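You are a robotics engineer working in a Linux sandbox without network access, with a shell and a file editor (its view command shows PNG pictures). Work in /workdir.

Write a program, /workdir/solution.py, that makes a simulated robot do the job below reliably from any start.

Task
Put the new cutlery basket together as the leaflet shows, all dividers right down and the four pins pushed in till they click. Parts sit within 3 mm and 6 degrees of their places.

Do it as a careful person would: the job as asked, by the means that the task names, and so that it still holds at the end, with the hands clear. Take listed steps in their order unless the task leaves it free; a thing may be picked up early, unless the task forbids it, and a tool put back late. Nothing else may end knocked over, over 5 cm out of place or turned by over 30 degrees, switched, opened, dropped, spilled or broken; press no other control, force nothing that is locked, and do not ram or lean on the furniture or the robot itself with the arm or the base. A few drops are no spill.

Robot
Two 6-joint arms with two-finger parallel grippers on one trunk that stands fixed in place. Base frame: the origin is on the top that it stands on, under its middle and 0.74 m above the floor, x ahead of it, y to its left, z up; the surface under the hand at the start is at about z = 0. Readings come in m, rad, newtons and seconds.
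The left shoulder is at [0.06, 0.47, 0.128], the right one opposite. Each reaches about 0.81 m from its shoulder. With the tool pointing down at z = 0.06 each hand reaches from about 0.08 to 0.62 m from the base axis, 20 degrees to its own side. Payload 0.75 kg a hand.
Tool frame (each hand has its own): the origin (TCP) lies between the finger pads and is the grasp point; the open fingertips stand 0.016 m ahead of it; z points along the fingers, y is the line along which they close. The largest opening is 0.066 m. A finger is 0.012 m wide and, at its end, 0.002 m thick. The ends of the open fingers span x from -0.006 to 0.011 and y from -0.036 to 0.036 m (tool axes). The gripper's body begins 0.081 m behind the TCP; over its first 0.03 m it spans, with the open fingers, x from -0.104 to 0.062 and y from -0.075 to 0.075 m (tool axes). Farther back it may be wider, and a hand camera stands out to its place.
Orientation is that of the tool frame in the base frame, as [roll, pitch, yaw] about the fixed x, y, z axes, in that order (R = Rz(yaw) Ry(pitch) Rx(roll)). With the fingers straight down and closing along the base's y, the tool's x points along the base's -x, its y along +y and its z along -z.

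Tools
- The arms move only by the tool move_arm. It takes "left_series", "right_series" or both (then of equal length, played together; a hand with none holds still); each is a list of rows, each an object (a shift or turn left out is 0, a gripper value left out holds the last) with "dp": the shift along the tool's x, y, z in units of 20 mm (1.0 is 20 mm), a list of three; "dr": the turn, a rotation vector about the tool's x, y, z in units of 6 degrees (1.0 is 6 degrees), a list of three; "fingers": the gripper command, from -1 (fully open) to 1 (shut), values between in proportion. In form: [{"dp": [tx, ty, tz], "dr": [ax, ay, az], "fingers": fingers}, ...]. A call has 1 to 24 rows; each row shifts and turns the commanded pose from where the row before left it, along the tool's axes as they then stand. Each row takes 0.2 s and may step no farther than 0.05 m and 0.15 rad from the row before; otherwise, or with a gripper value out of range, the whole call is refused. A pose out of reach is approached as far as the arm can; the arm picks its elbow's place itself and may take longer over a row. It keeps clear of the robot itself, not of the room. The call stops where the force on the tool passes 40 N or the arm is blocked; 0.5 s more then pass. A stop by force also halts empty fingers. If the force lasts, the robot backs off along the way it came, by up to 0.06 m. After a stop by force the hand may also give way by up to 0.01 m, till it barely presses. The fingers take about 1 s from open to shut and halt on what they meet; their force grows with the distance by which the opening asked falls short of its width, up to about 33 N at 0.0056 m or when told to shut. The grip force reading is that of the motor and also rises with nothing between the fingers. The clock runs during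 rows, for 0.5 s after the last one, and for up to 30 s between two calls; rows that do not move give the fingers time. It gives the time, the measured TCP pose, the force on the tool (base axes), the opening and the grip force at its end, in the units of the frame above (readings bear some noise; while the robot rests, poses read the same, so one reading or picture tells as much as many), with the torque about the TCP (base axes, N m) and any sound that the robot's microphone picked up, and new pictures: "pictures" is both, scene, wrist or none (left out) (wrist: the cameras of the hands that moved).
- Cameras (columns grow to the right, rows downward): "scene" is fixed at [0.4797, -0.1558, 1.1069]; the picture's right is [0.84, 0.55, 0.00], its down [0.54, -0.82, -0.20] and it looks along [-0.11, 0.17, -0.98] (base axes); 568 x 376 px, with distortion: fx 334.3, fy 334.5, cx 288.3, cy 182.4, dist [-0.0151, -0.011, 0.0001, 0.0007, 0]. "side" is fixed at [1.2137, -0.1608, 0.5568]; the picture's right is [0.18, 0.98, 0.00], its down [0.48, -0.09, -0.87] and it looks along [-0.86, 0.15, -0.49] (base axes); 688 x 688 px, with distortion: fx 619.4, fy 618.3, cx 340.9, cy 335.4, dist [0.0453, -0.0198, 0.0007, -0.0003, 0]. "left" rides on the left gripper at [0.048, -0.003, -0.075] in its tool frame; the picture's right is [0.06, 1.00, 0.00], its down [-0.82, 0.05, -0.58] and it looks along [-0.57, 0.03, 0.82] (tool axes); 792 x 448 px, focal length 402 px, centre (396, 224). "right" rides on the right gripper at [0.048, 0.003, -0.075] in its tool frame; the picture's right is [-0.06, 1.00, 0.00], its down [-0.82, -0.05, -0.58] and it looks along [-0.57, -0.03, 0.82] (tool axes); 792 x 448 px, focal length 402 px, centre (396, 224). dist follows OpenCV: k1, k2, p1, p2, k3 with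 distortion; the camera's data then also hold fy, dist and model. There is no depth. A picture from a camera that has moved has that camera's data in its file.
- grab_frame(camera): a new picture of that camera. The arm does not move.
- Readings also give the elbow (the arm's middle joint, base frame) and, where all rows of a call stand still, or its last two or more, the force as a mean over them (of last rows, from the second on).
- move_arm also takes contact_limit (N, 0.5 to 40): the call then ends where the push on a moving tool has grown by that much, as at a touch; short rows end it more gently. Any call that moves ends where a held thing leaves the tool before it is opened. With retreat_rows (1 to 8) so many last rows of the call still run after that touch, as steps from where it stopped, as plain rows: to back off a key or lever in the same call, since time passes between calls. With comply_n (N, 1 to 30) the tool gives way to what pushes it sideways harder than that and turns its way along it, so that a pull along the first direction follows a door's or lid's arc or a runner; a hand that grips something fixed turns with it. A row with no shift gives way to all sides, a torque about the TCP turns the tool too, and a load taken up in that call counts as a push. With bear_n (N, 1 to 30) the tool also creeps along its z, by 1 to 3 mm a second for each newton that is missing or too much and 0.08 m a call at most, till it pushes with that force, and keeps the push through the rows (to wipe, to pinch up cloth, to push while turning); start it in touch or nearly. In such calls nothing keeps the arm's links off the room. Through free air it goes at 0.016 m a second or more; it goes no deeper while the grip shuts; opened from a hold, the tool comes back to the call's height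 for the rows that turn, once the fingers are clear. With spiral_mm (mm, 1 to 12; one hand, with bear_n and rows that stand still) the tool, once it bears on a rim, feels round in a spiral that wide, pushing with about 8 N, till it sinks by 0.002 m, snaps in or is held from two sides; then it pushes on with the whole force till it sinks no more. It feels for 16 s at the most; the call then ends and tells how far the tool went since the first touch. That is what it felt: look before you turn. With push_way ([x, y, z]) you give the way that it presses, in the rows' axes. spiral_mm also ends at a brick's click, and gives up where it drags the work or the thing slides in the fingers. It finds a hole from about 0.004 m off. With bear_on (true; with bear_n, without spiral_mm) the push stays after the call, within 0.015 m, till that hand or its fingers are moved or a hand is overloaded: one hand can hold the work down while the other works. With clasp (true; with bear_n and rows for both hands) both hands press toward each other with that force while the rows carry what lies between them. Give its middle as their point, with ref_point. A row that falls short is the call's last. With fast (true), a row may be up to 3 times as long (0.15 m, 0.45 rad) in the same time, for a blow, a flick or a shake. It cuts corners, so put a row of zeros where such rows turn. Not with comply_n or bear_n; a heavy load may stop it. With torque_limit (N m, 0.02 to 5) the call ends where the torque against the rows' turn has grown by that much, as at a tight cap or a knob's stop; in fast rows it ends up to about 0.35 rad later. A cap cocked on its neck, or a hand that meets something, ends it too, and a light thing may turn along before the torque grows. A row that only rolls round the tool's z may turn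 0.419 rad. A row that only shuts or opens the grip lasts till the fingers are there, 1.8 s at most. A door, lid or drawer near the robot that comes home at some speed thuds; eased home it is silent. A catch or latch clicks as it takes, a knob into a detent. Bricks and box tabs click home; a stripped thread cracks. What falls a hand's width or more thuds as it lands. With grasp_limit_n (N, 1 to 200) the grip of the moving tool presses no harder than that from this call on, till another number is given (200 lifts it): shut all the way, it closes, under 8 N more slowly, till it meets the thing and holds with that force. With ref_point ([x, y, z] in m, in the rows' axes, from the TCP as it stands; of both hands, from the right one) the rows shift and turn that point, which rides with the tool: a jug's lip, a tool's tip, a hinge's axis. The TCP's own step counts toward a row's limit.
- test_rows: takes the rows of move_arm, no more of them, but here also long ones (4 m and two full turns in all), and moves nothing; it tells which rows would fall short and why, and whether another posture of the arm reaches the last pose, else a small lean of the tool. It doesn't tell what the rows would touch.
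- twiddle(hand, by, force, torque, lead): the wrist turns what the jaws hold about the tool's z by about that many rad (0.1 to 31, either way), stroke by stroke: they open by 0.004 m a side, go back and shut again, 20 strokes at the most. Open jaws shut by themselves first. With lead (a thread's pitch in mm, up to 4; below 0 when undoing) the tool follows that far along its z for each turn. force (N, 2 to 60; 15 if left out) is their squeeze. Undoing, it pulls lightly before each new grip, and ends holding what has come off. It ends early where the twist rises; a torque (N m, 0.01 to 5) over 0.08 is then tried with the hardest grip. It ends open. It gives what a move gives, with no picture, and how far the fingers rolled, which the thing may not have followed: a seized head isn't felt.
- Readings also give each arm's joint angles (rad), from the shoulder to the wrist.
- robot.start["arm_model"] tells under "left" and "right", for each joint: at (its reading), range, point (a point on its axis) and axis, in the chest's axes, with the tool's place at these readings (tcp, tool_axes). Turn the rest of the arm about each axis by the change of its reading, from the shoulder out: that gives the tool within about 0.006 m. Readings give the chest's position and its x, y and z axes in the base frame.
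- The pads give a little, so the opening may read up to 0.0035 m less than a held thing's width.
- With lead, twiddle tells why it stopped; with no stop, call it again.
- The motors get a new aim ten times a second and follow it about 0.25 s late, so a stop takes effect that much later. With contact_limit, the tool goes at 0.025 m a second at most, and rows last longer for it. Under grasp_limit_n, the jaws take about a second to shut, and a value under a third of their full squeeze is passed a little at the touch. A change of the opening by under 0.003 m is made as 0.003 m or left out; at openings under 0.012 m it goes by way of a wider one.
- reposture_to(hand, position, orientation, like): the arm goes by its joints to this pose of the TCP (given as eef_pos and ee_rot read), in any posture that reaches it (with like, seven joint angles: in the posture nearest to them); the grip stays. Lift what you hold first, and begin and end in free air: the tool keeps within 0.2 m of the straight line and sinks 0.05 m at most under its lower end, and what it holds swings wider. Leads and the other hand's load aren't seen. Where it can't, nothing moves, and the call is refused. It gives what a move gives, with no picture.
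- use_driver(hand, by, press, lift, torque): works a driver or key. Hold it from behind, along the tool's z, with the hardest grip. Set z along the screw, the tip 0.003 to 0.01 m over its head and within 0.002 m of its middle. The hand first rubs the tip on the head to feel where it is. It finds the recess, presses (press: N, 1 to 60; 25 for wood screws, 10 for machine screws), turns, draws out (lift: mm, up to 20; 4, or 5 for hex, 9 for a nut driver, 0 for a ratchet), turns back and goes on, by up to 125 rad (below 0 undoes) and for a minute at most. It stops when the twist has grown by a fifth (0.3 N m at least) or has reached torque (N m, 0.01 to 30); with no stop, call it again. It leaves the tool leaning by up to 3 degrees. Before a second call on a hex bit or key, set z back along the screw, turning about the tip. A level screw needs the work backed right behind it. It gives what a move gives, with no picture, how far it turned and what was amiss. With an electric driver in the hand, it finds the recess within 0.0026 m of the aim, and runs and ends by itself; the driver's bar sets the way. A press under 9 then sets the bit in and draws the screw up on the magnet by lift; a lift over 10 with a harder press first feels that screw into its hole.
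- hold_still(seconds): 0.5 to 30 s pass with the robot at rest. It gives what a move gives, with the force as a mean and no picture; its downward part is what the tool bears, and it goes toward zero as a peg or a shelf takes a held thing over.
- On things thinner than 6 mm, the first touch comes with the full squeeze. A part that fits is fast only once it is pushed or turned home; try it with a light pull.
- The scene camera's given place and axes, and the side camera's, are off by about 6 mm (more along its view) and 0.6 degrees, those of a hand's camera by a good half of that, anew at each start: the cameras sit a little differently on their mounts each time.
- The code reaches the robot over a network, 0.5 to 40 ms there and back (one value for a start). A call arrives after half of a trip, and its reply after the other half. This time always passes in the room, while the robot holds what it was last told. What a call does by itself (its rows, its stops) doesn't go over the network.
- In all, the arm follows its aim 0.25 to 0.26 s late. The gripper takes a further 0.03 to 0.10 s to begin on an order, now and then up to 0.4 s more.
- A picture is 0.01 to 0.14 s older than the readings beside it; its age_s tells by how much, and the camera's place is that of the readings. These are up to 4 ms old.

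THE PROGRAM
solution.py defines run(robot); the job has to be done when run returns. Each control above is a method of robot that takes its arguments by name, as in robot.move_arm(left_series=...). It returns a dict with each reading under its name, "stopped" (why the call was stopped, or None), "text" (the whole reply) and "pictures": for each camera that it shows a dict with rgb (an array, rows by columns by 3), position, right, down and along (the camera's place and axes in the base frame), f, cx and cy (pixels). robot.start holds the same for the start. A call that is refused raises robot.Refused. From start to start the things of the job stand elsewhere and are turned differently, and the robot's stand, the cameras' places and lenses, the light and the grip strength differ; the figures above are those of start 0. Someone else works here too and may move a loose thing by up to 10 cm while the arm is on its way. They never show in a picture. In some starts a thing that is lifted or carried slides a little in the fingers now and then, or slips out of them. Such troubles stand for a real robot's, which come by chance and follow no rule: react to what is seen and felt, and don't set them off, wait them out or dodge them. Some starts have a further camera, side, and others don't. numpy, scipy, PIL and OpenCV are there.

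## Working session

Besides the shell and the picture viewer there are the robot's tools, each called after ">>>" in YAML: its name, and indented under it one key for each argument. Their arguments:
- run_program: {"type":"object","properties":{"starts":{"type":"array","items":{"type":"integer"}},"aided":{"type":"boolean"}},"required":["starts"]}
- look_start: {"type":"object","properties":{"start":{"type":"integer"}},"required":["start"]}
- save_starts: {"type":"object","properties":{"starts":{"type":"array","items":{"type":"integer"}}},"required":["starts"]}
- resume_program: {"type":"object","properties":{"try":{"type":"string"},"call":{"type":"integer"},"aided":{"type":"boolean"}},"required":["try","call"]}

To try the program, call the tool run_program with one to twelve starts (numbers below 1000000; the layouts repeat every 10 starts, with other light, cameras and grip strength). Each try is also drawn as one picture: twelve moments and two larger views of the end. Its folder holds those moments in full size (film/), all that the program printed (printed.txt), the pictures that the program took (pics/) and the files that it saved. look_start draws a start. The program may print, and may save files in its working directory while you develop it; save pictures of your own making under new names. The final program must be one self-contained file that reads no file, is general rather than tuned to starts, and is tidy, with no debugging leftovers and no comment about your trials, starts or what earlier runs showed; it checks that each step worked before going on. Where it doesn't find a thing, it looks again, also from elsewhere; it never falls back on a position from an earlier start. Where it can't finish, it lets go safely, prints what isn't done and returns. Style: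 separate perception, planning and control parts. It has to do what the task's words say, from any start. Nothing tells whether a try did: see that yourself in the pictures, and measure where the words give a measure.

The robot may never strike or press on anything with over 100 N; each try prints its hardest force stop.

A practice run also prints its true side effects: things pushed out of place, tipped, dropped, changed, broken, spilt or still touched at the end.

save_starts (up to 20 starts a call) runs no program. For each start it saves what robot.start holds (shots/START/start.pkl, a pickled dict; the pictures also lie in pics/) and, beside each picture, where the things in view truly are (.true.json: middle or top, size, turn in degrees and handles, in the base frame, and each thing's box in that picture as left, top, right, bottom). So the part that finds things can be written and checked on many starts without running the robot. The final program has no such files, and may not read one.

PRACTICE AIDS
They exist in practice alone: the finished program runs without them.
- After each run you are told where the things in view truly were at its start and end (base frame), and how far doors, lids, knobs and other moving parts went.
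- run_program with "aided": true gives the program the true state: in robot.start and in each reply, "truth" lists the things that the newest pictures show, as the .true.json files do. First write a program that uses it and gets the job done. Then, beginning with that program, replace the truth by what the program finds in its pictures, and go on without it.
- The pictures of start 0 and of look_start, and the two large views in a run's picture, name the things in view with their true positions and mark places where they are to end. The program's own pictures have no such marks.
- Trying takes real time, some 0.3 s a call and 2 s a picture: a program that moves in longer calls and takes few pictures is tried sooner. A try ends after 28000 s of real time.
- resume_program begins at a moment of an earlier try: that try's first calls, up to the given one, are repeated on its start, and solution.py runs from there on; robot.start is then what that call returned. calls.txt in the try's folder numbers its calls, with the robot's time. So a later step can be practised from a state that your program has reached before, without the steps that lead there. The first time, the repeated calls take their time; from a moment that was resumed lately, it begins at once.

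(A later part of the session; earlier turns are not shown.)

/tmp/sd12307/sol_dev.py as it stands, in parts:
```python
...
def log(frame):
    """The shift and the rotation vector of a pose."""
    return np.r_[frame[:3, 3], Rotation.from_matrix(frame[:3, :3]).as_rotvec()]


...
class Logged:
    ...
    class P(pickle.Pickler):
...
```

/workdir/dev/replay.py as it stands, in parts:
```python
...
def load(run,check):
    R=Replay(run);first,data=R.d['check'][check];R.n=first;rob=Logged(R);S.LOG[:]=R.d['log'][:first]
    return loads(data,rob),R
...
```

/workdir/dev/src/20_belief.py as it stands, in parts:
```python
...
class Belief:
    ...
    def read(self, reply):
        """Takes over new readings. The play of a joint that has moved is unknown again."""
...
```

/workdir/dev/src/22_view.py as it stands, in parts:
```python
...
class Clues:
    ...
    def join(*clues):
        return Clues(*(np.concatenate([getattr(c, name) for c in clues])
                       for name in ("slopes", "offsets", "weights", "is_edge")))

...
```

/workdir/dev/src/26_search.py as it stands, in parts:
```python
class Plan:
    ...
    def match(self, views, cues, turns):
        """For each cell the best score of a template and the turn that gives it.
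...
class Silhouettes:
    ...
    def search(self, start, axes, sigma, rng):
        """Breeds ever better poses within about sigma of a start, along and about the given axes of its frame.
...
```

>>> run_program:
  starts: [132,133,134,135,136,137,138,139,140,141,142,143]

```text
start 132: the simulator could not run this start; take another

start 133: the program ran to its end; ended at 1152 s after 771 calls; force stops 0; side effects: none; picture: runs/031_start133/film.png
truly, at the start (base frame, m): long divider middle [0.506, -0.159, 0.037], turned -135.0 degrees; long divider middle [0.535, -0.189, 0.037], turned -135.0 degrees; long divider middle [0.565, -0.218, 0.037], turned -135.0 degrees; short divider middle [0.595, -0.248, 0.037], turned -135.0 degrees; short divider middle [0.624, -0.278, 0.037], turned -135.0 degrees; short divider middle [0.654, -0.308, 0.037], turned -135.0 degrees; basket rim middle [0.161, 0.186, 0.022], turned -135.0 degrees; corner post middle [0.221, 0.193, 0.037], turned 135.0 degrees; corner post middle [0.154, 0.126, 0.037], turned 135.0 degrees; corner post middle [0.167, 0.246, 0.037], turned 135.0 degrees; corner post middle [0.409, 0.179, 0.025], turned -119.0 degrees; locking pin middle [0.53, 0.007, 0.056], turned 135.0 degrees; locking pin middle [0.488, 0.05, 0.056], turned 135.0 degrees; locking pin middle [0.445, 0.092, 0.056], turned 135.0 degrees; locking pin middle [0.403, 0.134, 0.056], turned 135.0 degrees; basket bottom middle [0.35, -0.046, 0.042], turned 135.0 degrees
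truly, at the end (base frame, m): long divider middle [0.386, -0.011, 0.042], turned -45.0 degrees; long divider middle [0.35, -0.047, 0.042], turned -45.0 degrees; long divider middle [0.313, -0.083, 0.042], turned -45.0 degrees; short divider middle [0.303, 0.0, 0.042], turned -135.0 degrees; short divider middle [0.397, -0.093, 0.042], turned -135.0 degrees; short divider middle [0.35, -0.046, 0.042], turned -135.0 degrees; basket rim middle [0.35, -0.047, 0.116], turned -45.0 degrees; corner post middle [0.52, -0.068, 0.087], turned 11.0 degrees; corner post middle [0.371, -0.216, 0.087], turned -45.0 degrees; corner post middle [0.18, -0.026, 0.087], turned 121.0 degrees; corner post middle [0.329, 0.123, 0.087], turned -88.0 degrees; locking pin middle [0.329, 0.123, 0.094], turned 156.0 degrees; locking pin middle [0.18, -0.025, 0.094], turned 120.0 degrees; locking pin middle [0.52, -0.068, 0.094], turned -177.0 degrees; locking pin middle [0.371, -0.216, 0.094], turned -134.0 degrees; cutlery basket leaflet middle [0.255, -0.293, 0.133], turned 139.0 degrees
The basket is put together; all four pins clicked.
769   move right 22 (-307,293,358|-21) 
771 calls 202 pictures 1983 s

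start 134: the simulator could not run this start; take another

start 135: the program ran to its end; ended at 1064 s after 773 calls; force stops 0; side effects: none; picture: runs/031_start135/film.png
truly, at the start (base frame, m): long divider middle [0.506, -0.159, 0.037], turned -135.0 degrees; long divider middle [0.535, -0.189, 0.037], turned -135.0 degrees; long divider middle [0.565, -0.219, 0.037], turned -135.0 degrees; short divider middle [0.595, -0.248, 0.037], turned -135.0 degrees; short divider middle [0.624, -0.278, 0.037], turned -135.0 degrees; short divider middle [0.654, -0.308, 0.037], turned -135.0 degrees; basket rim middle [0.161, 0.186, 0.022], turned -135.0 degrees; corner post middle [0.221, 0.193, 0.037], turned 135.0 degrees; corner post middle [0.154, 0.126, 0.037], turned 135.0 degrees; corner post middle [0.167, 0.246, 0.037], turned 135.0 degrees; corner post middle [0.1, 0.179, 0.037], turned 135.0 degrees; locking pin middle [0.53, 0.007, 0.056], turned 135.0 degrees; locking pin middle [0.488, 0.049, 0.056], turned 135.0 degrees; locking pin middle [0.445, 0.092, 0.056], turned 135.0 degrees; locking pin middle [0.403, 0.134, 0.056], turned 135.0 degrees; basket bottom middle [0.35, -0.046, 0.042], turned 135.0 degrees
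truly, at the end (base frame, m): long divider middle [0.387, -0.01, 0.042], turned -45.0 degrees; long divider middle [0.35, -0.047, 0.042], turned -45.0 degrees; long divider middle [0.313, -0.083, 0.042], turned -45.0 degrees; short divider middle [0.303, 0.001, 0.042], turned -135.0 degrees; short divider middle [0.397, -0.093, 0.042], turned -135.0 degrees; short divider middle [0.35, -0.046, 0.042], turned -135.0 degrees; basket rim middle [0.35, -0.047, 0.116], turned -45.0 degrees; corner post middle [0.18, -0.025, 0.087], turned 121.0 degrees; corner post middle [0.37, -0.217, 0.087], turned -31.0 degrees; corner post middle [0.329, 0.123, 0.087], turned 148.0 degrees; corner post middle [0.519, -0.068, 0.087], turned -45.0 degrees; locking pin middle [0.329, 0.123, 0.094], turned 151.0 degrees; locking pin middle [0.371, -0.216, 0.094], turned 118.0 degrees; locking pin middle [0.18, -0.025, 0.094], turned 144.0 degrees; locking pin middle [0.52, -0.068, 0.094], turned -131.0 degrees; cutlery basket leaflet middle [0.217, -0.274, 0.133], turned 135.0 degrees
truly, parts that move: pizza box right side turns from 90 (shut) to 0 (open) degrees: 0 at the start, 0 to 0 on the way, 0 at the end
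The basket is put together; all four pins clicked.
771   move right 22 (-307,293,358|-21) 
773 calls 213 pictures 1938 s

start 136: the program ran to its end; ended at 1070 s after 769 calls; force stops 0; side effects: none; picture: runs/031_start136/film.png
truly, at the start (base frame, m): long divider middle [0.506, -0.159, 0.037], turned -135.0 degrees; long divider middle [0.535, -0.189, 0.037], turned -135.0 degrees; long divider middle [0.565, -0.219, 0.037], turned -135.0 degrees; short divider middle [0.595, -0.248, 0.037], turned -135.0 degrees; short divider middle [0.624, -0.278, 0.037], turned -135.0 degrees; short divider middle [0.654, -0.308, 0.037], turned -135.0 degrees; basket rim middle [0.161, 0.186, 0.022], turned -135.0 degrees; corner post middle [0.221, 0.193, 0.037], turned 135.0 degrees; corner post middle [0.373, 0.194, 0.037], turned 21.0 degrees; corner post middle [0.167, 0.246, 0.037], turned 135.0 degrees; corner post middle [0.1, 0.179, 0.037], turned 135.0 degrees; locking pin middle [0.53, 0.007, 0.056], turned 135.0 degrees; locking pin middle [0.488, 0.049, 0.056], turned 135.0 degrees; locking pin middle [0.445, 0.092, 0.056], turned 135.0 degrees; locking pin middle [0.403, 0.134, 0.056], turned 135.0 degrees; basket bottom middle [0.35, -0.046, 0.042], turned 135.0 degrees
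truly, at the end (base frame, m): long divider middle [0.387, -0.009, 0.042], turned -45.0 degrees; long divider middle [0.35, -0.046, 0.042], turned -45.0 degrees; long divider middle [0.313, -0.082, 0.042], turned -45.0 degrees; short divider middle [0.303, 0.002, 0.042], turned -135.0 degrees; short divider middle [0.35, -0.045, 0.042], turned -135.0 degrees; short divider middle [0.397, -0.093, 0.042], turned -135.0 degrees; basket rim middle [0.35, -0.046, 0.116], turned -45.0 degrees; corner post middle [0.52, -0.068, 0.087], turned 14.0 degrees; corner post middle [0.18, -0.024, 0.087], turned -8.0 degrees; corner post middle [0.329, 0.124, 0.087], turned 136.0 degrees; corner post middle [0.371, -0.216, 0.087], turned -50.0 degrees; locking pin middle [0.329, 0.124, 0.094], turned 142.0 degrees; locking pin middle [0.371, -0.216, 0.094], turned 139.0 degrees; locking pin middle [0.18, -0.024, 0.094], turned 152.0 degrees; locking pin middle [0.52, -0.068, 0.094], turned -150.0 degrees; cutlery basket leaflet middle [0.186, -0.263, 0.133], turned 136.0 degrees
The basket is put together; all four pins clicked.
767   move right 23 (-307,293,358|-21) 
769 calls 209 pictures 1787 s

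start 137: the program ran to its end; ended at 1056 s after 731 calls; force stops 0; side effects: none; picture: runs/031_start137/film.png
truly, at the start (base frame, m): long divider middle [0.506, -0.159, 0.037], turned -135.0 degrees; long divider middle [0.535, -0.189, 0.037], turned -135.0 degrees; long divider middle [0.565, -0.219, 0.037], turned -135.0 degrees; short divider middle [0.595, -0.248, 0.037], turned -135.0 degrees; short divider middle [0.624, -0.278, 0.037], turned -135.0 degrees; short divider middle [0.654, -0.308, 0.037], turned -135.0 degrees; basket rim middle [0.161, 0.186, 0.022], turned -135.0 degrees; corner post middle [0.221, 0.193, 0.037], turned 135.0 degrees; corner post middle [0.154, 0.126, 0.037], turned 135.0 degrees; corner post middle [0.167, 0.246, 0.037], turned 135.0 degrees; corner post middle [0.1, 0.179, 0.037], turned 135.0 degrees; locking pin middle [0.53, 0.007, 0.056], turned 135.0 degrees; locking pin middle [0.488, 0.049, 0.056], turned 135.0 degrees; locking pin middle [0.445, 0.092, 0.056], turned 135.0 degrees; locking pin middle [0.403, 0.134, 0.056], turned 135.0 degrees; basket bottom middle [0.35, -0.046, 0.042], turned 135.0 degrees
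truly, at the end (base frame, m): long divider middle [0.386, -0.009, 0.042], turned -45.0 degrees; long divider middle [0.35, -0.046, 0.042], turned -45.0 degrees; long divider middle [0.314, -0.082, 0.042], turned -45.0 degrees; short divider middle [0.303, 0.001, 0.042], turned -135.0 degrees; short divider middle [0.35, -0.045, 0.042], turned -135.0 degrees; short divider middle [0.397, -0.092, 0.042], turned -135.0 degrees; basket rim middle [0.35, -0.046, 0.116], turned -45.0 degrees; corner post middle [0.18, -0.025, 0.087], turned 121.0 degrees; corner post middle [0.52, -0.067, 0.087], turned 102.0 degrees; corner post middle [0.329, 0.124, 0.087], turned 150.0 degrees; corner post middle [0.371, -0.215, 0.087], turned -48.0 degrees; locking pin middle [0.329, 0.124, 0.094], turned 151.0 degrees; locking pin middle [0.18, -0.024, 0.095], turned 123.0 degrees; locking pin middle [0.519, -0.067, 0.094], turned -165.0 degrees; locking pin middle [0.371, -0.215, 0.094], turned -137.0 degrees; cutlery basket leaflet middle [0.158, -0.273, 0.133], turned 141.0 degrees
The basket is put together; all four pins clicked.
729   move right 22 (-307,293,358|-21) 
731 calls 191 pictures 1783 s

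start 138: the program ran to its end; ended at 977 s after 659 calls; force stops 0; side effects: none; picture: runs/031_start138/film.png
truly, at the start (base frame, m): long divider middle [0.506, -0.159, 0.037], turned -135.0 degrees; long divider middle [0.535, -0.189, 0.037], turned -135.0 degrees; long divider middle [0.565, -0.219, 0.037], turned -135.0 degrees; short divider middle [0.595, -0.248, 0.037], turned -135.0 degrees; short divider middle [0.624, -0.278, 0.037], turned -135.0 degrees; short divider middle [0.654, -0.308, 0.037], turned -135.0 degrees; basket rim middle [0.161, 0.186, 0.022], turned -135.0 degrees; corner post middle [0.376, 0.169, 0.037], turned 102.0 degrees; corner post middle [0.154, 0.126, 0.037], turned 135.0 degrees; corner post middle [0.167, 0.246, 0.037], turned 135.0 degrees; corner post middle [0.1, 0.179, 0.037], turned 135.0 degrees; locking pin middle [0.53, 0.007, 0.056], turned 135.0 degrees; locking pin middle [0.488, 0.049, 0.056], turned 135.0 degrees; locking pin middle [0.445, 0.092, 0.056], turned 135.0 degrees; locking pin middle [0.403, 0.134, 0.056], turned 135.0 degrees; basket bottom middle [0.35, -0.046, 0.042], turned 135.0 degrees
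truly, at the end (base frame, m): long divider middle [0.386, -0.011, 0.042], turned -45.0 degrees; long divider middle [0.349, -0.047, 0.042], turned -45.0 degrees; long divider middle [0.313, -0.083, 0.042], turned -45.0 degrees; short divider middle [0.302, 0.001, 0.042], turned -135.0 degrees; short divider middle [0.349, -0.046, 0.042], turned -135.0 degrees; short divider middle [0.396, -0.095, 0.042], turned -135.0 degrees; basket rim middle [0.349, -0.047, 0.116], turned -45.0 degrees; corner post middle [0.329, 0.122, 0.087], turned 117.0 degrees; corner post middle [0.369, -0.217, 0.087], turned -29.0 degrees; corner post middle [0.519, -0.069, 0.087], turned -63.0 degrees; corner post middle [0.179, -0.026, 0.087], turned 138.0 degrees; locking pin middle [0.328, 0.123, 0.094], turned 122.0 degrees; locking pin middle [0.519, -0.069, 0.094], turned 139.0 degrees; locking pin middle [0.179, -0.025, 0.094], turned 142.0 degrees; locking pin middle [0.37, -0.217, 0.094], turned -167.0 degrees; cutlery basket leaflet middle [0.21, -0.288, 0.133], turned 142.0 degrees
The basket is put together; all four pins clicked.
656   move right 25 (-307,293,358|-21) 
659 calls 189 pictures 1705 s

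start 139: the program ran to its end; ended at 1216 s after 834 calls; force stops 0; side effects: none; picture: runs/031_start139/film.png
truly, at the start (base frame, m): long divider middle [0.506, -0.159, 0.037], turned -135.0 degrees; long divider middle [0.535, -0.189, 0.037], turned -135.0 degrees; long divider middle [0.565, -0.219, 0.037], turned -135.0 degrees; short divider middle [0.595, -0.248, 0.037], turned -135.0 degrees; short divider middle [0.624, -0.278, 0.037], turned -135.0 degrees; short divider middle [0.654, -0.308, 0.037], turned -135.0 degrees; basket rim middle [0.161, 0.186, 0.022], turned -135.0 degrees; corner post middle [0.373, 0.192, 0.037], turned 165.0 degrees; corner post middle [0.154, 0.126, 0.037], turned 135.0 degrees; corner post middle [0.167, 0.246, 0.037], turned 135.0 degrees; corner post middle [0.1, 0.179, 0.037], turned 135.0 degrees; locking pin middle [0.53, 0.007, 0.056], turned 135.0 degrees; locking pin middle [0.488, 0.049, 0.056], turned 135.0 degrees; locking pin middle [0.445, 0.092, 0.056], turned 135.0 degrees; locking pin middle [0.403, 0.134, 0.056], turned 135.0 degrees; basket bottom middle [0.35, -0.046, 0.042], turned 135.0 degrees
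truly, at the end (base frame, m): long divider middle [0.387, -0.009, 0.042], turned -45.0 degrees; long divider middle [0.35, -0.045, 0.042], turned -45.0 degrees; long divider middle [0.314, -0.082, 0.042], turned -45.0 degrees; short divider middle [0.303, 0.002, 0.042], turned -135.0 degrees; short divider middle [0.351, -0.045, 0.042], turned -135.0 degrees; short divider middle [0.397, -0.092, 0.042], turned -135.0 degrees; basket rim middle [0.35, -0.045, 0.116], turned -45.0 degrees; corner post middle [0.18, -0.024, 0.087], turned 135.0 degrees; corner post middle [0.371, -0.215, 0.087], turned 91.0 degrees; corner post middle [0.52, -0.067, 0.087], turned -61.0 degrees; corner post middle [0.329, 0.124, 0.087], turned 149.0 degrees; locking pin middle [0.329, 0.124, 0.094], turned 150.0 degrees; locking pin middle [0.18, -0.024, 0.094], turned 120.0 degrees; locking pin middle [0.52, -0.067, 0.094], turned -121.0 degrees; locking pin middle [0.371, -0.215, 0.094], turned -176.0 degrees; cutlery basket leaflet middle [0.141, -0.256, 0.133], turned 133.0 degrees
Trouble: the right arm was stopped: stopped in row 7 (right hand): the held thing left the tool; the commanded pose is now the measured one.
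The basket is put together; all four pins clicked.
832   move right 22 (-307,293,358|-21) 
834 calls 215 pictures 2029 s

start 140: the program ran to its end; ended at 1356 s after 884 calls; force stops 0; side effects: none; picture: runs/031_start140/film.png
truly, at the start (base frame, m): long divider middle [0.506, -0.159, 0.037], turned -135.0 degrees; long divider middle [0.535, -0.189, 0.037], turned -135.0 degrees; long divider middle [0.565, -0.218, 0.037], turned -135.0 degrees; short divider middle [0.595, -0.248, 0.037], turned -135.0 degrees; short divider middle [0.624, -0.278, 0.037], turned -135.0 degrees; short divider middle [0.654, -0.308, 0.037], turned -135.0 degrees; basket rim middle [0.161, 0.186, 0.022], turned -135.0 degrees; corner post middle [0.221, 0.193, 0.037], turned 135.0 degrees; corner post middle [0.154, 0.126, 0.037], turned 135.0 degrees; corner post middle [0.167, 0.246, 0.037], turned 135.0 degrees; corner post middle [0.1, 0.179, 0.037], turned 135.0 degrees; locking pin middle [0.53, 0.007, 0.056], turned 135.0 degrees; locking pin middle [0.488, 0.049, 0.056], turned 135.0 degrees; locking pin middle [0.445, 0.092, 0.056], turned 135.0 degrees; locking pin middle [0.403, 0.134, 0.056], turned 135.0 degrees; basket bottom middle [0.35, -0.046, 0.042], turned 135.0 degrees
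truly, at the end (base frame, m): long divider middle [0.386, -0.01, 0.042], turned -45.0 degrees; long divider middle [0.35, -0.047, 0.042], turned -45.0 degrees; long divider middle [0.314, -0.084, 0.042], turned -45.0 degrees; short divider middle [0.303, 0.0, 0.042], turned -135.0 degrees; short divider middle [0.396, -0.094, 0.042], turned -135.0 degrees; short divider middle [0.35, -0.047, 0.042], turned -135.0 degrees; basket rim middle [0.349, -0.047, 0.116], turned -45.0 degrees; corner post middle [0.18, -0.026, 0.087], turned 121.0 degrees; corner post middle [0.371, -0.217, 0.087], turned -24.0 degrees; corner post middle [0.329, 0.123, 0.087], turned 150.0 degrees; corner post middle [0.52, -0.068, 0.087], turned -53.0 degrees; locking pin middle [0.328, 0.123, 0.094], turned 136.0 degrees; locking pin middle [0.18, -0.026, 0.094], turned 121.0 degrees; locking pin middle [0.52, -0.068, 0.094], turned -173.0 degrees; locking pin middle [0.371, -0.216, 0.095], turned -134.0 degrees; cutlery basket leaflet middle [0.164, -0.287, 0.133], turned 148.0 degrees
Trouble: the right arm was stopped: stopped in row 9 (right hand): the held thing left the tool; the commanded pose is now the measured one.
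The basket is put together; all four pins clicked.
882   move right 1 (-308,294,358|-21) 
884 calls 234 pictures 2252 s

start 141: the program ran to its end; ended at 1157 s after 779 calls; force stops 0; side effects: none; picture: runs/031_start141/film.png
truly, at the start (base frame, m): long divider middle [0.506, -0.159, 0.037], turned -135.0 degrees; long divider middle [0.535, -0.189, 0.037], turned -135.0 degrees; long divider middle [0.565, -0.219, 0.037], turned -135.0 degrees; short divider middle [0.595, -0.248, 0.037], turned -135.0 degrees; short divider middle [0.624, -0.278, 0.037], turned -135.0 degrees; short divider middle [0.654, -0.308, 0.037], turned -135.0 degrees; basket rim middle [0.161, 0.186, 0.022], turned -135.0 degrees; corner post middle [0.221, 0.193, 0.037], turned 135.0 degrees; corner post middle [0.154, 0.126, 0.037], turned 135.0 degrees; corner post middle [0.167, 0.246, 0.037], turned 135.0 degrees; corner post middle [0.1, 0.179, 0.037], turned 135.0 degrees; locking pin middle [0.53, 0.007, 0.056], turned 135.0 degrees; locking pin middle [0.488, 0.049, 0.056], turned 135.0 degrees; locking pin middle [0.445, 0.092, 0.056], turned 135.0 degrees; locking pin middle [0.403, 0.134, 0.056], turned 135.0 degrees; basket bottom middle [0.35, -0.046, 0.042], turned 135.0 degrees
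truly, at the end (base frame, m): long divider middle [0.386, -0.009, 0.042], turned -45.0 degrees; long divider middle [0.35, -0.046, 0.042], turned -45.0 degrees; long divider middle [0.313, -0.082, 0.042], turned -45.0 degrees; short divider middle [0.303, 0.002, 0.042], turned -135.0 degrees; short divider middle [0.35, -0.045, 0.042], turned -135.0 degrees; short divider middle [0.397, -0.092, 0.042], turned -135.0 degrees; basket rim middle [0.349, -0.046, 0.116], turned -45.0 degrees; corner post middle [0.18, -0.024, 0.087], turned 118.0 degrees; corner post middle [0.37, -0.216, 0.087], turned -14.0 degrees; corner post middle [0.329, 0.124, 0.087], turned 135.0 degrees; corner post middle [0.519, -0.067, 0.087], turned 89.0 degrees; locking pin middle [0.328, 0.124, 0.094], turned 135.0 degrees; locking pin middle [0.18, -0.024, 0.094], turned 133.0 degrees; locking pin middle [0.519, -0.067, 0.095], turned -159.0 degrees; locking pin middle [0.371, -0.215, 0.094], turned -179.0 degrees; cutlery basket leaflet middle [0.143, -0.266, 0.133], turned 146.0 degrees
The basket is put together; all four pins clicked.
777   move right 23 (-307,293,358|-21) 
779 calls 202 pictures 1972 s

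start 142: the program ran to its end; ended at 1077 s after 815 calls; force stops 0; side effects: none; picture: runs/031_start142/film.png
truly, at the start (base frame, m): long divider middle [0.506, -0.159, 0.037], turned -135.0 degrees; long divider middle [0.535, -0.189, 0.037], turned -135.0 degrees; long divider middle [0.565, -0.219, 0.037], turned -135.0 degrees; short divider middle [0.595, -0.248, 0.037], turned -135.0 degrees; short divider middle [0.624, -0.278, 0.037], turned -135.0 degrees; short divider middle [0.654, -0.308, 0.037], turned -135.0 degrees; basket rim middle [0.161, 0.186, 0.022], turned -135.0 degrees; corner post middle [0.221, 0.193, 0.037], turned 135.0 degrees; corner post middle [0.154, 0.126, 0.037], turned 135.0 degrees; corner post middle [0.167, 0.246, 0.037], turned 135.0 degrees; corner post middle [0.1, 0.179, 0.037], turned 135.0 degrees; locking pin middle [0.53, 0.007, 0.056], turned 135.0 degrees; locking pin middle [0.488, 0.049, 0.056], turned 135.0 degrees; locking pin middle [0.445, 0.092, 0.056], turned 135.0 degrees; locking pin middle [0.403, 0.134, 0.056], turned 135.0 degrees; basket bottom middle [0.35, -0.046, 0.042], turned 135.0 degrees
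truly, at the end (base frame, m): long divider middle [0.386, -0.01, 0.042], turned -45.0 degrees; long divider middle [0.349, -0.046, 0.042], turned -45.0 degrees; long divider middle [0.313, -0.083, 0.042], turned -45.0 degrees; short divider middle [0.302, 0.001, 0.042], turned -135.0 degrees; short divider middle [0.349, -0.047, 0.042], turned -135.0 degrees; short divider middle [0.397, -0.092, 0.042], turned -135.0 degrees; basket rim middle [0.35, -0.046, 0.116], turned -45.0 degrees; corner post middle [0.18, -0.025, 0.087], turned 119.0 degrees; corner post middle [0.371, -0.216, 0.087], turned -46.0 degrees; corner post middle [0.328, 0.124, 0.087], turned 149.0 degrees; corner post middle [0.519, -0.067, 0.087], turned -45.0 degrees; locking pin middle [0.328, 0.124, 0.094], turned 153.0 degrees; locking pin middle [0.371, -0.216, 0.094], turned 120.0 degrees; locking pin middle [0.18, -0.025, 0.094], turned 141.0 degrees; locking pin middle [0.519, -0.067, 0.094], turned -149.0 degrees; cutlery basket leaflet middle [0.197, -0.266, 0.133], turned 139.0 degrees
The basket is put together; all four pins clicked.
813   move right 22 (-307,293,358|-21) 
815 calls 223 pictures 1814 s

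start 143: the program ran to its end; ended at 927 s after 629 calls; force stops 0; side effects: none; picture: runs/031_start143/film.png
truly, at the start (base frame, m): long divider middle [0.506, -0.159, 0.037], turned -135.0 degrees; long divider middle [0.535, -0.189, 0.037], turned -135.0 degrees; long divider middle [0.565, -0.219, 0.037], turned -135.0 degrees; short divider middle [0.595, -0.248, 0.037], turned -135.0 degrees; short divider middle [0.624, -0.278, 0.037], turned -135.0 degrees; short divider middle [0.654, -0.308, 0.037], turned -135.0 degrees; basket rim middle [0.161, 0.186, 0.022], turned -135.0 degrees; corner post middle [0.221, 0.193, 0.037], turned 135.0 degrees; corner post middle [0.154, 0.126, 0.037], turned 135.0 degrees; corner post middle [0.167, 0.246, 0.037], turned 135.0 degrees; corner post middle [0.409, 0.179, 0.025], turned -119.0 degrees; locking pin middle [0.53, 0.007, 0.056], turned 135.0 degrees; locking pin middle [0.488, 0.049, 0.056], turned 135.0 degrees; locking pin middle [0.445, 0.092, 0.056], turned 135.0 degrees; locking pin middle [0.403, 0.134, 0.056], turned 135.0 degrees; basket bottom middle [0.35, -0.046, 0.042], turned 135.0 degrees
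truly, at the end (base frame, m): long divider middle [0.387, -0.01, 0.042], turned -45.0 degrees; long divider middle [0.35, -0.046, 0.042], turned -45.0 degrees; long divider middle [0.314, -0.083, 0.042], turned -45.0 degrees; short divider middle [0.398, -0.093, 0.042], turned -135.0 degrees; short divider middle [0.304, 0.001, 0.042], turned -135.0 degrees; short divider middle [0.351, -0.046, 0.042], turned -135.0 degrees; basket rim middle [0.35, -0.047, 0.116], turned -45.0 degrees; corner post middle [0.52, -0.068, 0.087], turned 0.0 degrees; corner post middle [0.371, -0.217, 0.087], turned -153.0 degrees; corner post middle [0.18, -0.025, 0.087], turned 119.0 degrees; corner post middle [0.329, 0.123, 0.087], turned -75.0 degrees; locking pin middle [0.329, 0.123, 0.094], turned 152.0 degrees; locking pin middle [0.52, -0.068, 0.094], turned 137.0 degrees; locking pin middle [0.371, -0.216, 0.094], turned 140.0 degrees; locking pin middle [0.181, -0.025, 0.094], turned 168.0 degrees; cutlery basket leaflet middle [0.25, -0.298, 0.133], turned 139.0 degrees
The basket is put together; all four pins clicked.
627   move right 22 (-307,293,358|-21) 
629 calls 179 pictures 1674 s
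```

```bash
cd /workdir && cat dev/sum.py | head -40; for s in 139 140; do echo == $s; grep -n -E "TROUBLE|traced|examined|handover|nudge|!!.*(thud|leant|touch)| add " runs/031_start$s/notes.txt | awk -F: '$1>100' | cut -c1-170 | head -20; done
```

```text
"""short summary of runs: python3 dev/sum.py 14 15"""
import sys,glob,re
for d in sorted(sum([glob.glob('/workdir/runs/%s*'%(n if '_' in n else '%03d_'%int(n))) for n in sys.argv[1:]],[])):
    L=open(d+'/notes.txt').read().split('\n');print('==',d[-16:])
    line=''
    for l in L:
        w=l.split(None,1)
        if len(w)<2: continue
        t=w[1]
        if re.match(r'(long|short|post|rim|pin).* (left|right) .*->',t):
            if line: print(line)
            m=re.match(r'(\w\w).* (l|r)(?:eft|ight) \((-?\d+),(-?\d+).*\[\s*(-?\d+)\S*\s+(-?\d+).*tilt (\d+)',t);line='%s %s %s %s,%s>%s,%s t%s '%((w[0],)+m.groups())
        elif t.startswith('entered'): line+=' e'+t.split()[1]
        elif t.startswith('off'): line+='.'
        elif t.startswith('seated'): line+=' S'+re.sub(r'\s+',' ',t[7:])
        elif t.startswith('press '): line+=' P'+t[6]+t.split()[-1]
        elif t.startswith('push'): f=t.split()[1]
        elif t.startswith('pressed'): line+=' f'+f+' '+re.sub(r'\s+',' ',t[t.rindex('['):])
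        elif 'TROUBLE' in t or ('!!' in t and 'snap' not in t) or 'Error' in t: line+='\n    '+w[0]+' '+t[:170]+'\n   '
    print(line)
== 139
218:239 TROUBLE the right arm was stopped: stopped in row 7 (right hand): the held thing left the tool; the commanded pose is now the measured one 
239:260  traced (-398,-29,34|91) [  0.4  -0.  100. ]
261:286   examined True [-2.5  0.3 -1.2 -0.1 -0.2  0.4]
== 140
103:43  add rim (293,-28,22|-90) True False
283:247 TROUBLE the right arm was stopped: stopped in row 9 (right hand): the held thing left the tool; the commanded pose is now the measured one 
304:268  traced (-363,-26,36|89) [-5.7 -0.8 99.8]
326:289   examined True [-2.   0.3  3.3  0.1  0.8  0.2]
```

```bash
cd /workdir && cat runs/031_start*/notes.txt | grep '!!' | sed -E 's/^[0-9]+ //; s/[0-9.]+/N/g' | sort | uniq -c | sort -rn | head -12 | cut -c1-220; cat runs/031_start140/printed.txt | cut -c1-200 | head
```

```text
     40 !! ['heard: snap']
      2 !! ['stopped in row N (right hand): the held thing left the tool; the commanded pose is now the measured one']
Trouble: the right arm was stopped: stopped in row 9 (right hand): the held thing left the tool; the commanded pose is now the measured one.
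The basket is put together; all four pins clicked.
882   move right 1 (-308,294,358|-21) 
884 calls 234 pictures 2252 s
```

```bash
cd /workdir && python3 - <<'EOF'
import glob,re,pickle,numpy as np
for d in sorted(glob.glob('runs/031_start*')):
    try: L=open(d+'/notes.txt').read().split('\n')
    except: continue
    ent=[float(l.split()[2]) for l in L if len(l.split())>2 and l.split()[1]=='entered']
    pr=sum(' press ' in l for l in L); cd=sum('camera doubted' in l for l in L); rf=sum(' refit ' in l for l in L)
    g=pickle.load(open(d+'/log.pkl','rb'))['log']
    F=[(max(np.linalg.norm(e[2][h+'_force']) for h in('left','right')),k) for k,e in enumerate(g) if 'left_force' in e[2]]
    txt=[l for l in g[-1][2]['text'].split('\n') if l.startswith(('hardest','stops so'))]
    print(d[-3:],'entries',len(ent),'presses',pr,'doubted',cd,'refit',rf,'maxF %.0f@%d'%max(F),txt)
EOF
python3 dev/sum.py 031_start140 | cut -c1-200
```

```text
133 entries 18 presses 5 doubted 3 refit 3 maxF 38@637 []
135 entries 19 presses 7 doubted 1 refit 3 maxF 32@605 []
136 entries 18 presses 4 doubted 0 refit 1 maxF 24@711 []
137 entries 17 presses 4 doubted 0 refit 0 maxF 22@479 []
138 entries 16 presses 4 doubted 1 refit 1 maxF 22@541 []
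139 entries 17 presses 5 doubted 0 refit 2 maxF 24@670 []
140 entries 16 presses 6 doubted 7 refit 13 maxF 38@189 []
141 entries 17 presses 4 doubted 0 refit 2 maxF 23@619 []
142 entries 20 presses 4 doubted 0 refit 2 maxF 23@563 []
143 entries 15 presses 4 doubted 0 refit 1 maxF 24@42 []
== uns/031_start140
45 lo r -193,-31>0,0 t10 .. e-6.2. S[-0.6 -0.6 -1.9 -2. -0.7 0.1]
77 lo l -3,-1>0,-51 t10 .. e-13.9. S[-0.2 0.4 0.1 1. -0.2 -0.2]
114 lo r -234,-31>0,0 t10 .. e-7.9. S[-0.5 -0.7 -1.9 -0.6 -0.8 0.1]
147 lo r -276,-31>0,51 t10 .. e-9.4. S[-0.8 -0. 1.2 -1.5 0.2 0.1] Pr0 f24 [0.9 0.6]
193 sh r -319,-29>66,0 t10 .. e-10.4. S[ 0.3 -0.3 -0.2 0. -0. -0.1]
237 sh r -360,-28>0,0 t15 
    247 !! ['stopped in row 9 (right hand): the held thing left the tool; the commanded pose is now the measured one']
   
    247 TROUBLE the right arm was stopped: stopped in row 9 (right hand): the held thing left the tool; the commanded pose is now the measured one 
   
268 sh r -363,-26>-66,0 t20 ... e-8.4. S[ 1.7 -0. 1.8 0.1 0.3 -0.4] Pr0 f28 [2.8 0.8]
341 sh r -402,-28>0,0 t10 .. e-10.0. S[ 0.7 -0.2 0.6 0.4 -0. -0. ]
372 po r 258,17>-135,105 t30 .... e-5.6. S[-0.7 0.1 0.1 0. -0. -0.3]
412 po l 334,16>-135,-105 t50 ... e-7.4. S[ 0.9 -0.3 -0.2 -0.2 -0.3 0.1]
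460 po l 258,-78>135,105 t0 .... e-5.8. S[-0.4 -0.3 -0.1 -0.5 0.7 0.1]
512 po l 334,-78>135,-105 t0 .. e-6.0. S[-0.2 0. -0.3 -0.3 0.3 -0.2]
545 ri l 296,-31>0,0 t10 ....... e-5.3. S[ 0.9 0.5 0.1 0.1 0. -0.1]
628 pi l 88,-165>-135,105 t80 .... e-5.0. S[ 0.6 0.3 46.3 0.7 -0.3 0.7] Pr0 f10 [1.1 1. ]
696 pi l 28,-164>-135,-105 t60 .... e-7.9. S[-0.1 -0.1 45.9 0. -0.7 -0.2] Pr30 f14 [-0.3 -0.9]
766 pi l -32,-164>135,105 t20 .. e-6.7. S[-1.1 0.2 46.6 0.1 0.3 0.1] Pr0 f16 [1.3 1. ]
824 pi l -93,-164>135,-105 t40 .. e-9.0. S[ 0.4 -1.1 46.3 1.8 0.5 0.4] Pl0 f14 [-0.2 -0.4]
```

View /workdir/runs/031_start140/film.png

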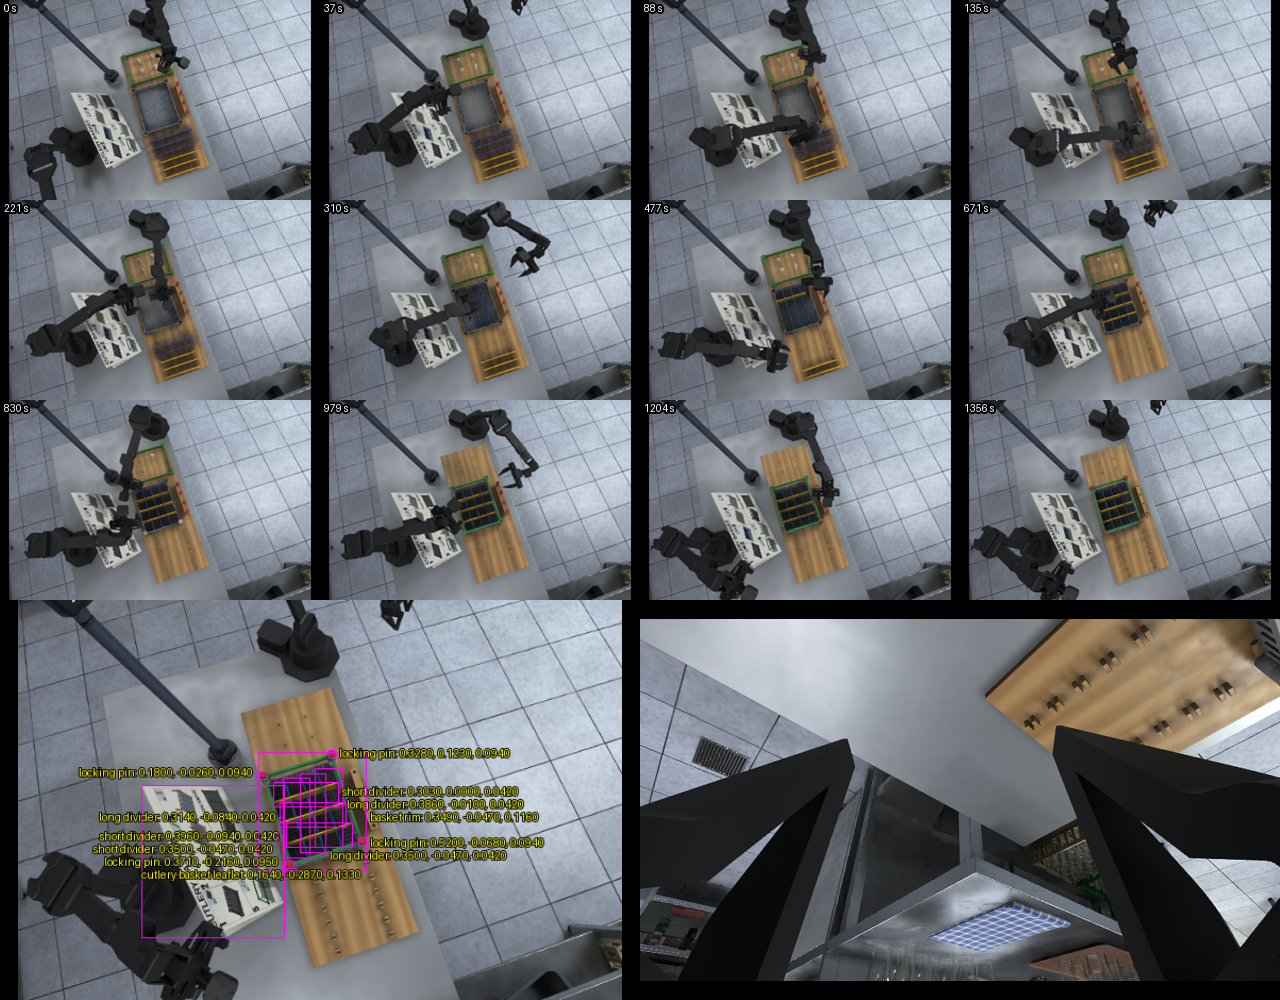

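```bash
cd /workdir && python3 dev/sum.py 031_start133 031_start135 | grep -E "==|P[lr]" | cut -c1-200; awk '$1>=626 && $1<=645' runs/031_start133/notes.txt | grep -v settle | cut -c1-150 | head -24
```

```text
== uns/031_start133
483 pi l 82,-166>-135,105 t80 ... e-1.1.... e-10.4. S[-0.8 0.4 45.7 -0.7 0.9 -0.2] Pr0 f9 [ 0.3 -0. ]
571 pi l 23,-166>-135,-105 t60 ... e-8.7. S[-0.5 0.5 46. -1.2 -1. 0.2] Pr30 f21 [7.8 7. ] Pr30 f9 [-0.2 -1. ]
654 pi l -37,-165>135,105 t20 .. e-5.1. S[-0.5 0.2 46.7 -0.1 0.2 0.1] Pr0 f9 [ 0.2 -0.2]
718 pi l -97,-165>135,-105 t40 .. e-8.6. S[-1. -0.1 46.5 0.2 -0.3 1.1] Pl0 f12 [-0.7 -0.9]
== uns/031_start135
476 pi r -34,-169>-135,105 t40 .. e-0.7... e-8.7. S[-0.9 -0.5 45.7 0.2 -1.8 -0.1] Pr0 f15 [-0.1 -0.2]
552 pi l 86,-169>-135,-105 t60 ... e-8.1. S[-0.5 0.2 35. -0.2 -1. -0.3] Pr30 f22 [8.3 7.7] Pr30 f20 [6.6 5.9] Pr30 f20 [5.9 5.4] Pr30 f23 [-0. -0.4]
654 pi l 26,-169>135,105 t10 .. e-9.1. S[ 1.5 -0.2 45.8 1.1 3. 0. ] Pr0 f14 [ 0.2 -0.3]
709 pi l -95,-168>135,-105 t40 .. e-6.1. S[-0.2 0.9 46. 0.3 -0.3 1.1] Pl0 f11 [0.3 0.2]
630    push 2 [ 0.4  0.1 38.9] [9.2, 6.8, 8.6]
631    push 2 [ 2.1  1.4 37.4] [8.0, 6.9, 13.4]
632    push 5 [ 0.1  0.3 36.2] [2.2, 1.3, 14.5]
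633    push 8 [-0.6 -1.2 27.9] [3.7, 3.1, 15.6]
634    push 8 [-0.8 -1.6 20. ] [7.8, 6.9, 15.1]
635    push 8 [-0.5 -1.7 15. ] [8.7, 6.7, 17.4]
636    push 10 [-0.3 -2.1 10.8] [-4.7, -2.8, 13.8]
637    push 12 [-0.1 -1.6 10.3] [4.2, 4.0, 20.9]
638    push 17 [-0.7 -1.9 10.3] [16.9, 13.9, 30.6]
639    push 21 [-0.9 -1.9 10.2] [2.7, 3.6, 26.7]
642    see r pi [r83] pi8 pi8
642   pressed [ 0.6  1.8 46. ] [7.8 7. ]
642 CHECKPOINT 642 1644s
642   press right tilt 30
642   move right 1 (-143,-101,218|-30)
644    see r pi [r85] pi8 pi8
```

```bash
cd /workdir && python3 dev/sum.py 20 29 31 2>/dev/null | grep -E "==| pi " | python3 -c "
import sys,re
out={}
for l in sys.stdin:
    if l.startswith('=='): r=l.strip()[-3:]; continue
    m=re.search(r'>(-?\d+,-?\d+)',l); fs=re.findall(r'P(\w+) f(\d+)',l)
    out.setdefault(m.group(1),[]).append(r+':'+'+'.join(f for _,f in fs)+('' if not fs else '('+fs[-1][0]+')'))
for k,v in out.items(): print(k,' '.join(v))
"; awk '$1>=590 && $1<=652' runs/031_start135/notes.txt | grep -E "push|press|snap" | cut -c1-100
```

```text
-135,105 106:17(r0) 110:10(r0) 111:14(r0) 113:8(r0) 115:11(r0) 117:9(r0) 118:14(r0) 120:10(r0) 121:12(r0) 122:15(r0) 123:8(r0) 125:13(r0) 126:11(r0) 127:15(r0) 128:13(r0) 129:8(r0) 130:14(r0) 131:13(r0) 133:9(r0) 135:15(r0) 136:10(r0) 137:9(r0) 138:6(r0) 139:16(r0) 140:10(r0) 141:14(r0) 142:10(r0) 143:8(r0)
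-135,-105 106:22+11(r30) 110:12(r20) 111:12(r40) 113:11(r30) 115:10(r30) 117:10(r30) 118:10(r40) 120:17(r30) 121:22+10(r30) 122:12(r30) 123:9(r30) 125:10(r30) 126:14(r30) 127:13(r30) 128:10(r40) 129:9(r30) 130:12(r30) 131: 131: 131:14(r30) 133:21+9(r30) 135:22+20+20+23(r30) 136:8(r30) 137:10(r30) 138:11(r40) 139:10(r30) 140:14(r30) 141:12(r30) 142:12(r30) 143:13(r30)
135,105 106:15(r0) 110:12(l0) 111:19(r0) 113:7(r0) 115:9(r0) 117:13(r0) 118:12(r0) 120:13(r0) 121:16(r0) 122:19(r0) 123:13(r0) 125:12(r0) 126:11(r0) 127:13(r0) 128:14(r0) 129:7(r0) 130:12(r0) 131:12(r0) 133:9(r0) 135:14(r0) 136:12(r0) 137:9(r0) 138:12(r0) 139:14(r0) 140:16(r0) 141:14(r0) 142:12(r0) 143:13(r0)
135,-105 106:16(l0) 110: 111:7(l0) 113:8(l0) 115:12(l0) 117:14(l0) 118:14(l0) 120:11(l0) 121:15(l0) 122:13(l0) 123:9(l0) 125:15(l0) 126:10(l0) 127:5(l0) 128:11(l0) 129:14(l0) 130:10(l0) 131:9(l0) 133:12(l0) 135:11(l0) 136:7(l0) 137:8(l0) 138:12(l0) 139:13(l0) 140:14(l0) 141:8(l0) 142:16(l0) 143:10(l0)
598    push 2 [ 1.1  1.6 36.6] [6.3, 5.5, 10.9]
599    push 5 [ 0.6  1.  36.6] [-1.9, -1.6, 10.8]
600    push 10 [-0.4  0.3 36.2] [6.3, 5.7, 18.2]
601    push 14 [-1.3 -1.7 32.8] [5.1, 3.4, 20.2]
602    push 17 [-1.7 -1.7 27.9] [1.0, 1.4, 19.3]
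603    push 19 [-2.3 -1.2 20.5] [11.4, 10.1, 24.8]
604    push 19 [-2.1 -1.1 13.3] [9.8, 9.4, 24.5]
605    push 19 [-2.3 -0.4 11.1] [5.0, 5.6, 27.0]
606    push 22 [-2.2 -0.4 11.1] [5.3, 5.9, 30.9]
609   pressed [-0.3  1.4 34.9] [8.3 7.7]
609   press right tilt 30
615    push 2 [ 2.5  2.2 11.3] [8.3, 6.9, 11.5]
616    push 6 [ 1.5  0.3 11. ] [6.9, 5.5, 15.7]
617    push 11 [ 1.2  0.1 10.9] [-1.9, -2.3, 13.7]
618    push 16 [ 1.1  0.1 10.8] [10.6, 10.0, 22.2]
619    push 20 [ 0.1 -0.9 10.7] [-3.0, -1.1, 19.1]
622   pressed [1.  0.9 7.5] [6.6 5.9]
622   press right tilt 30
630    push 2 [ 2.3 -1.9 10.6] [3.5, 10.7, 12.6]
631    push 6 [ 2.6 -2.6 10.5] [4.1, 12.5, 16.7]
632    push 11 [ 2.1 -3.2 10.4] [-3.7, 4.8, 17.6]
633    push 16 [ 2.  -3.2 10.4] [-2.7, 4.9, 21.1]
634    push 20 [ 1.7 -3.5 10.3] [-6.8, 1.9, 22.7]
637   pressed [1.4 1.3 5.7] [5.9 5.4]
637   press right tilt 30
646    push 2 [-0.7  4.9 10.3] [-6.1, -6.7, 5.7]
647    push 6 [-1.8  5.  10. ] [7.4, 6.1, 15.3]
648    push 11 [-2.7  3.5  9.2] [4.4, 4.4, 18.3]
649    push 16 [-2.7  2.7  8.5] [4.2, 4.4, 19.9]
650    push 20 [-3.4  1.9  5.9] [13.6, 13.3, 24.4]
651 !! ['heard: snap']
651    push 23 [-3.6  0.7  2.1] [3.5, 5.1, 22.8]
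```

```bash
cd /workdir && cat > dev/pinstat.py <<'EOF'
import glob,re,sys,numpy as np
sh={'r':np.array([60,-470]),'l':np.array([60,470])}
c,s=np.cos(3*np.pi/4),np.sin(3*np.pi/4);R=np.array([[c,-s],[s,c]])
rows={}
for d in sorted(sum([glob.glob('/workdir/runs/%s_*'%n) for n in sys.argv[1:]],[])):
    try: L=open(d+'/notes.txt').read().split('\n')
    except: continue
    seat=None
    for l in L:
        m=re.match(r'\d+ pin .*-> \[\s*(-?\d+)\S*\s+(-?\d+)',l)
        if m: seat=tuple(map(int,m.groups()));n=0
        if seat is None: continue
        w=l.split()
        if len(w)>2 and w[1]=='press': h=w[2][0];P=[];ok=False;n+=1
        if 'snap' in l: ok=True
        if len(w)>2 and w[1]=='push': P.append([float(w[2])]+[float(x) for x in re.search(r'\[(.*?)\]',l).group(1).split()])
        if len(w)>2 and w[1]=='pressed' and n==1:
            P=np.array(P);u=np.array([350,-46])+R@seat-sh[h];u/=np.linalg.norm(u);v=np.array([-u[1],u[0]])
            k=np.argmax(P[:,3]<16);rows.setdefault(seat,[]).append((ok,P[0,1:3]@u,P[0,1:3]@v,P[k,1:3]@u,P[k,1:3]@v,P[k,0],int(d[-3:])))
np.set_printoptions(precision=1,suppress=True,linewidth=200)
for seat,r in rows.items():
    r=np.array(r);g=r[r[:,0]>0];print(seat,len(r),'clicked: first out,side / at 15mm out,side, force: mean',g[:,1:6].mean(0),'sd',g[:,1:6].std(0))
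    for b in r[r[:,0]==0]: print('    stalled',b[1:])
EOF
python3 dev/pinstat.py 017 020 029 031
```

```text
(-135, 105) 32 clicked: first out,side / at 15mm out,side, force: mean [ 0.8 -0.6 -0.3 -0.3 10.9] sd [1.5 1.9 0.6 0.9 3.2]
(-135, -105) 32 clicked: first out,side / at 15mm out,side, force: mean [ 0.  -0.8 -2.3 -1.1 11.6] sd [1.5 2.6 0.8 1.8 2.8]
    stalled [ -1.2   0.4  -1.8  -1.   11.  106. ]
    stalled [  2.7   1.1   0.1   0.9   9.  121. ]
    stalled [  0.4  -0.2  -1.5  -0.9   8.  133. ]
    stalled [  1.9   0.5  -2.3   0.6  19.  135. ]
(135, 105) 32 clicked: first out,side / at 15mm out,side, force: mean [-0.2  0.2 -0.3  0.1 12.3] sd [2.2 1.5 0.6 0.9 2.8]
(135, -105) 32 clicked: first out,side / at 15mm out,side, force: mean [-0.1  0.2 -0.4 -0.  11.1] sd [1.  1.4 0.7 0.8 2.8]
```

```bash
cd /workdir && python3 - <<'EOF'
import glob,re
for d in sorted(glob.glob('runs/0*')):
    try: L=open(d+'/notes.txt').read().split('\n')
    except: continue
    cur=None;out=[];k=0;g=0
    for l in L:
        m=re.match(r'(\d+) (long|short|post|rim|pin).* (left|right) .*->',l)
        if m: cur=m.group(2);k+=1
        if ' gripped ' in l: g=int(l.split()[0])
        if '!!' in l and 'left the tool' in l: out.append('%s#%d +%d %s'%(cur,k,int(l.split()[0])-g,re.search(r'row \d+',l).group(0) if 'row' in l else ''))
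    if out: print(d[5:],out)
EOF
```

```text
Traceback (most recent call last):
  File "<stdin>", line 9, in <module>
ValueError: invalid literal for int() with base 10: '32/22'
```

```bash
cd /workdir && python3 - <<'EOF'
import glob,re
for d in sorted(glob.glob('runs/0*')):
    try: L=open(d+'/notes.txt').read().split('\n')
    except: continue
    cur=None;out=[];k=0;g=0
    for l in L:
        m=re.match(r'(\d+)\S* (long|short|post|rim|pin).* (left|right) .*->',l)
        if m: cur=m.group(2);k+=1
        n=re.match(r'\d+',l)
        if ' gripped ' in l: g=int(n.group(0))
        if '!!' in l and 'left the tool' in l: out.append('%s#%d +%d %s'%(cur,k,int(n.group(0))-g,re.search(r'row \d+',l).group(0) if 'row' in l else ''))
    if out: print(d[5:],out)
EOF
```

```text
015_start20 ['short#5 +1 row 6']
016_start41 ['long#3 +1 row 6']
016_start53 ['short#11 +1 row 6']
017_start103 ['long#2 +2 row 4']
017_start104 ['short#5 +2 row 6']
017_start105 ['short#4 +1 row 6']
020_start110 ['short#6 +1 row 7']
020_start113 ['long#2 +1 row 6', 'rim#14 +1 row 9', 'rim#15 +1 row 6']
029_start131 ['long#4 +1 row 8', 'short#8 +1 row 7']
031_start139 ['short#7 +1 row 7']
031_start140 ['short#6 +1 row 9']
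```

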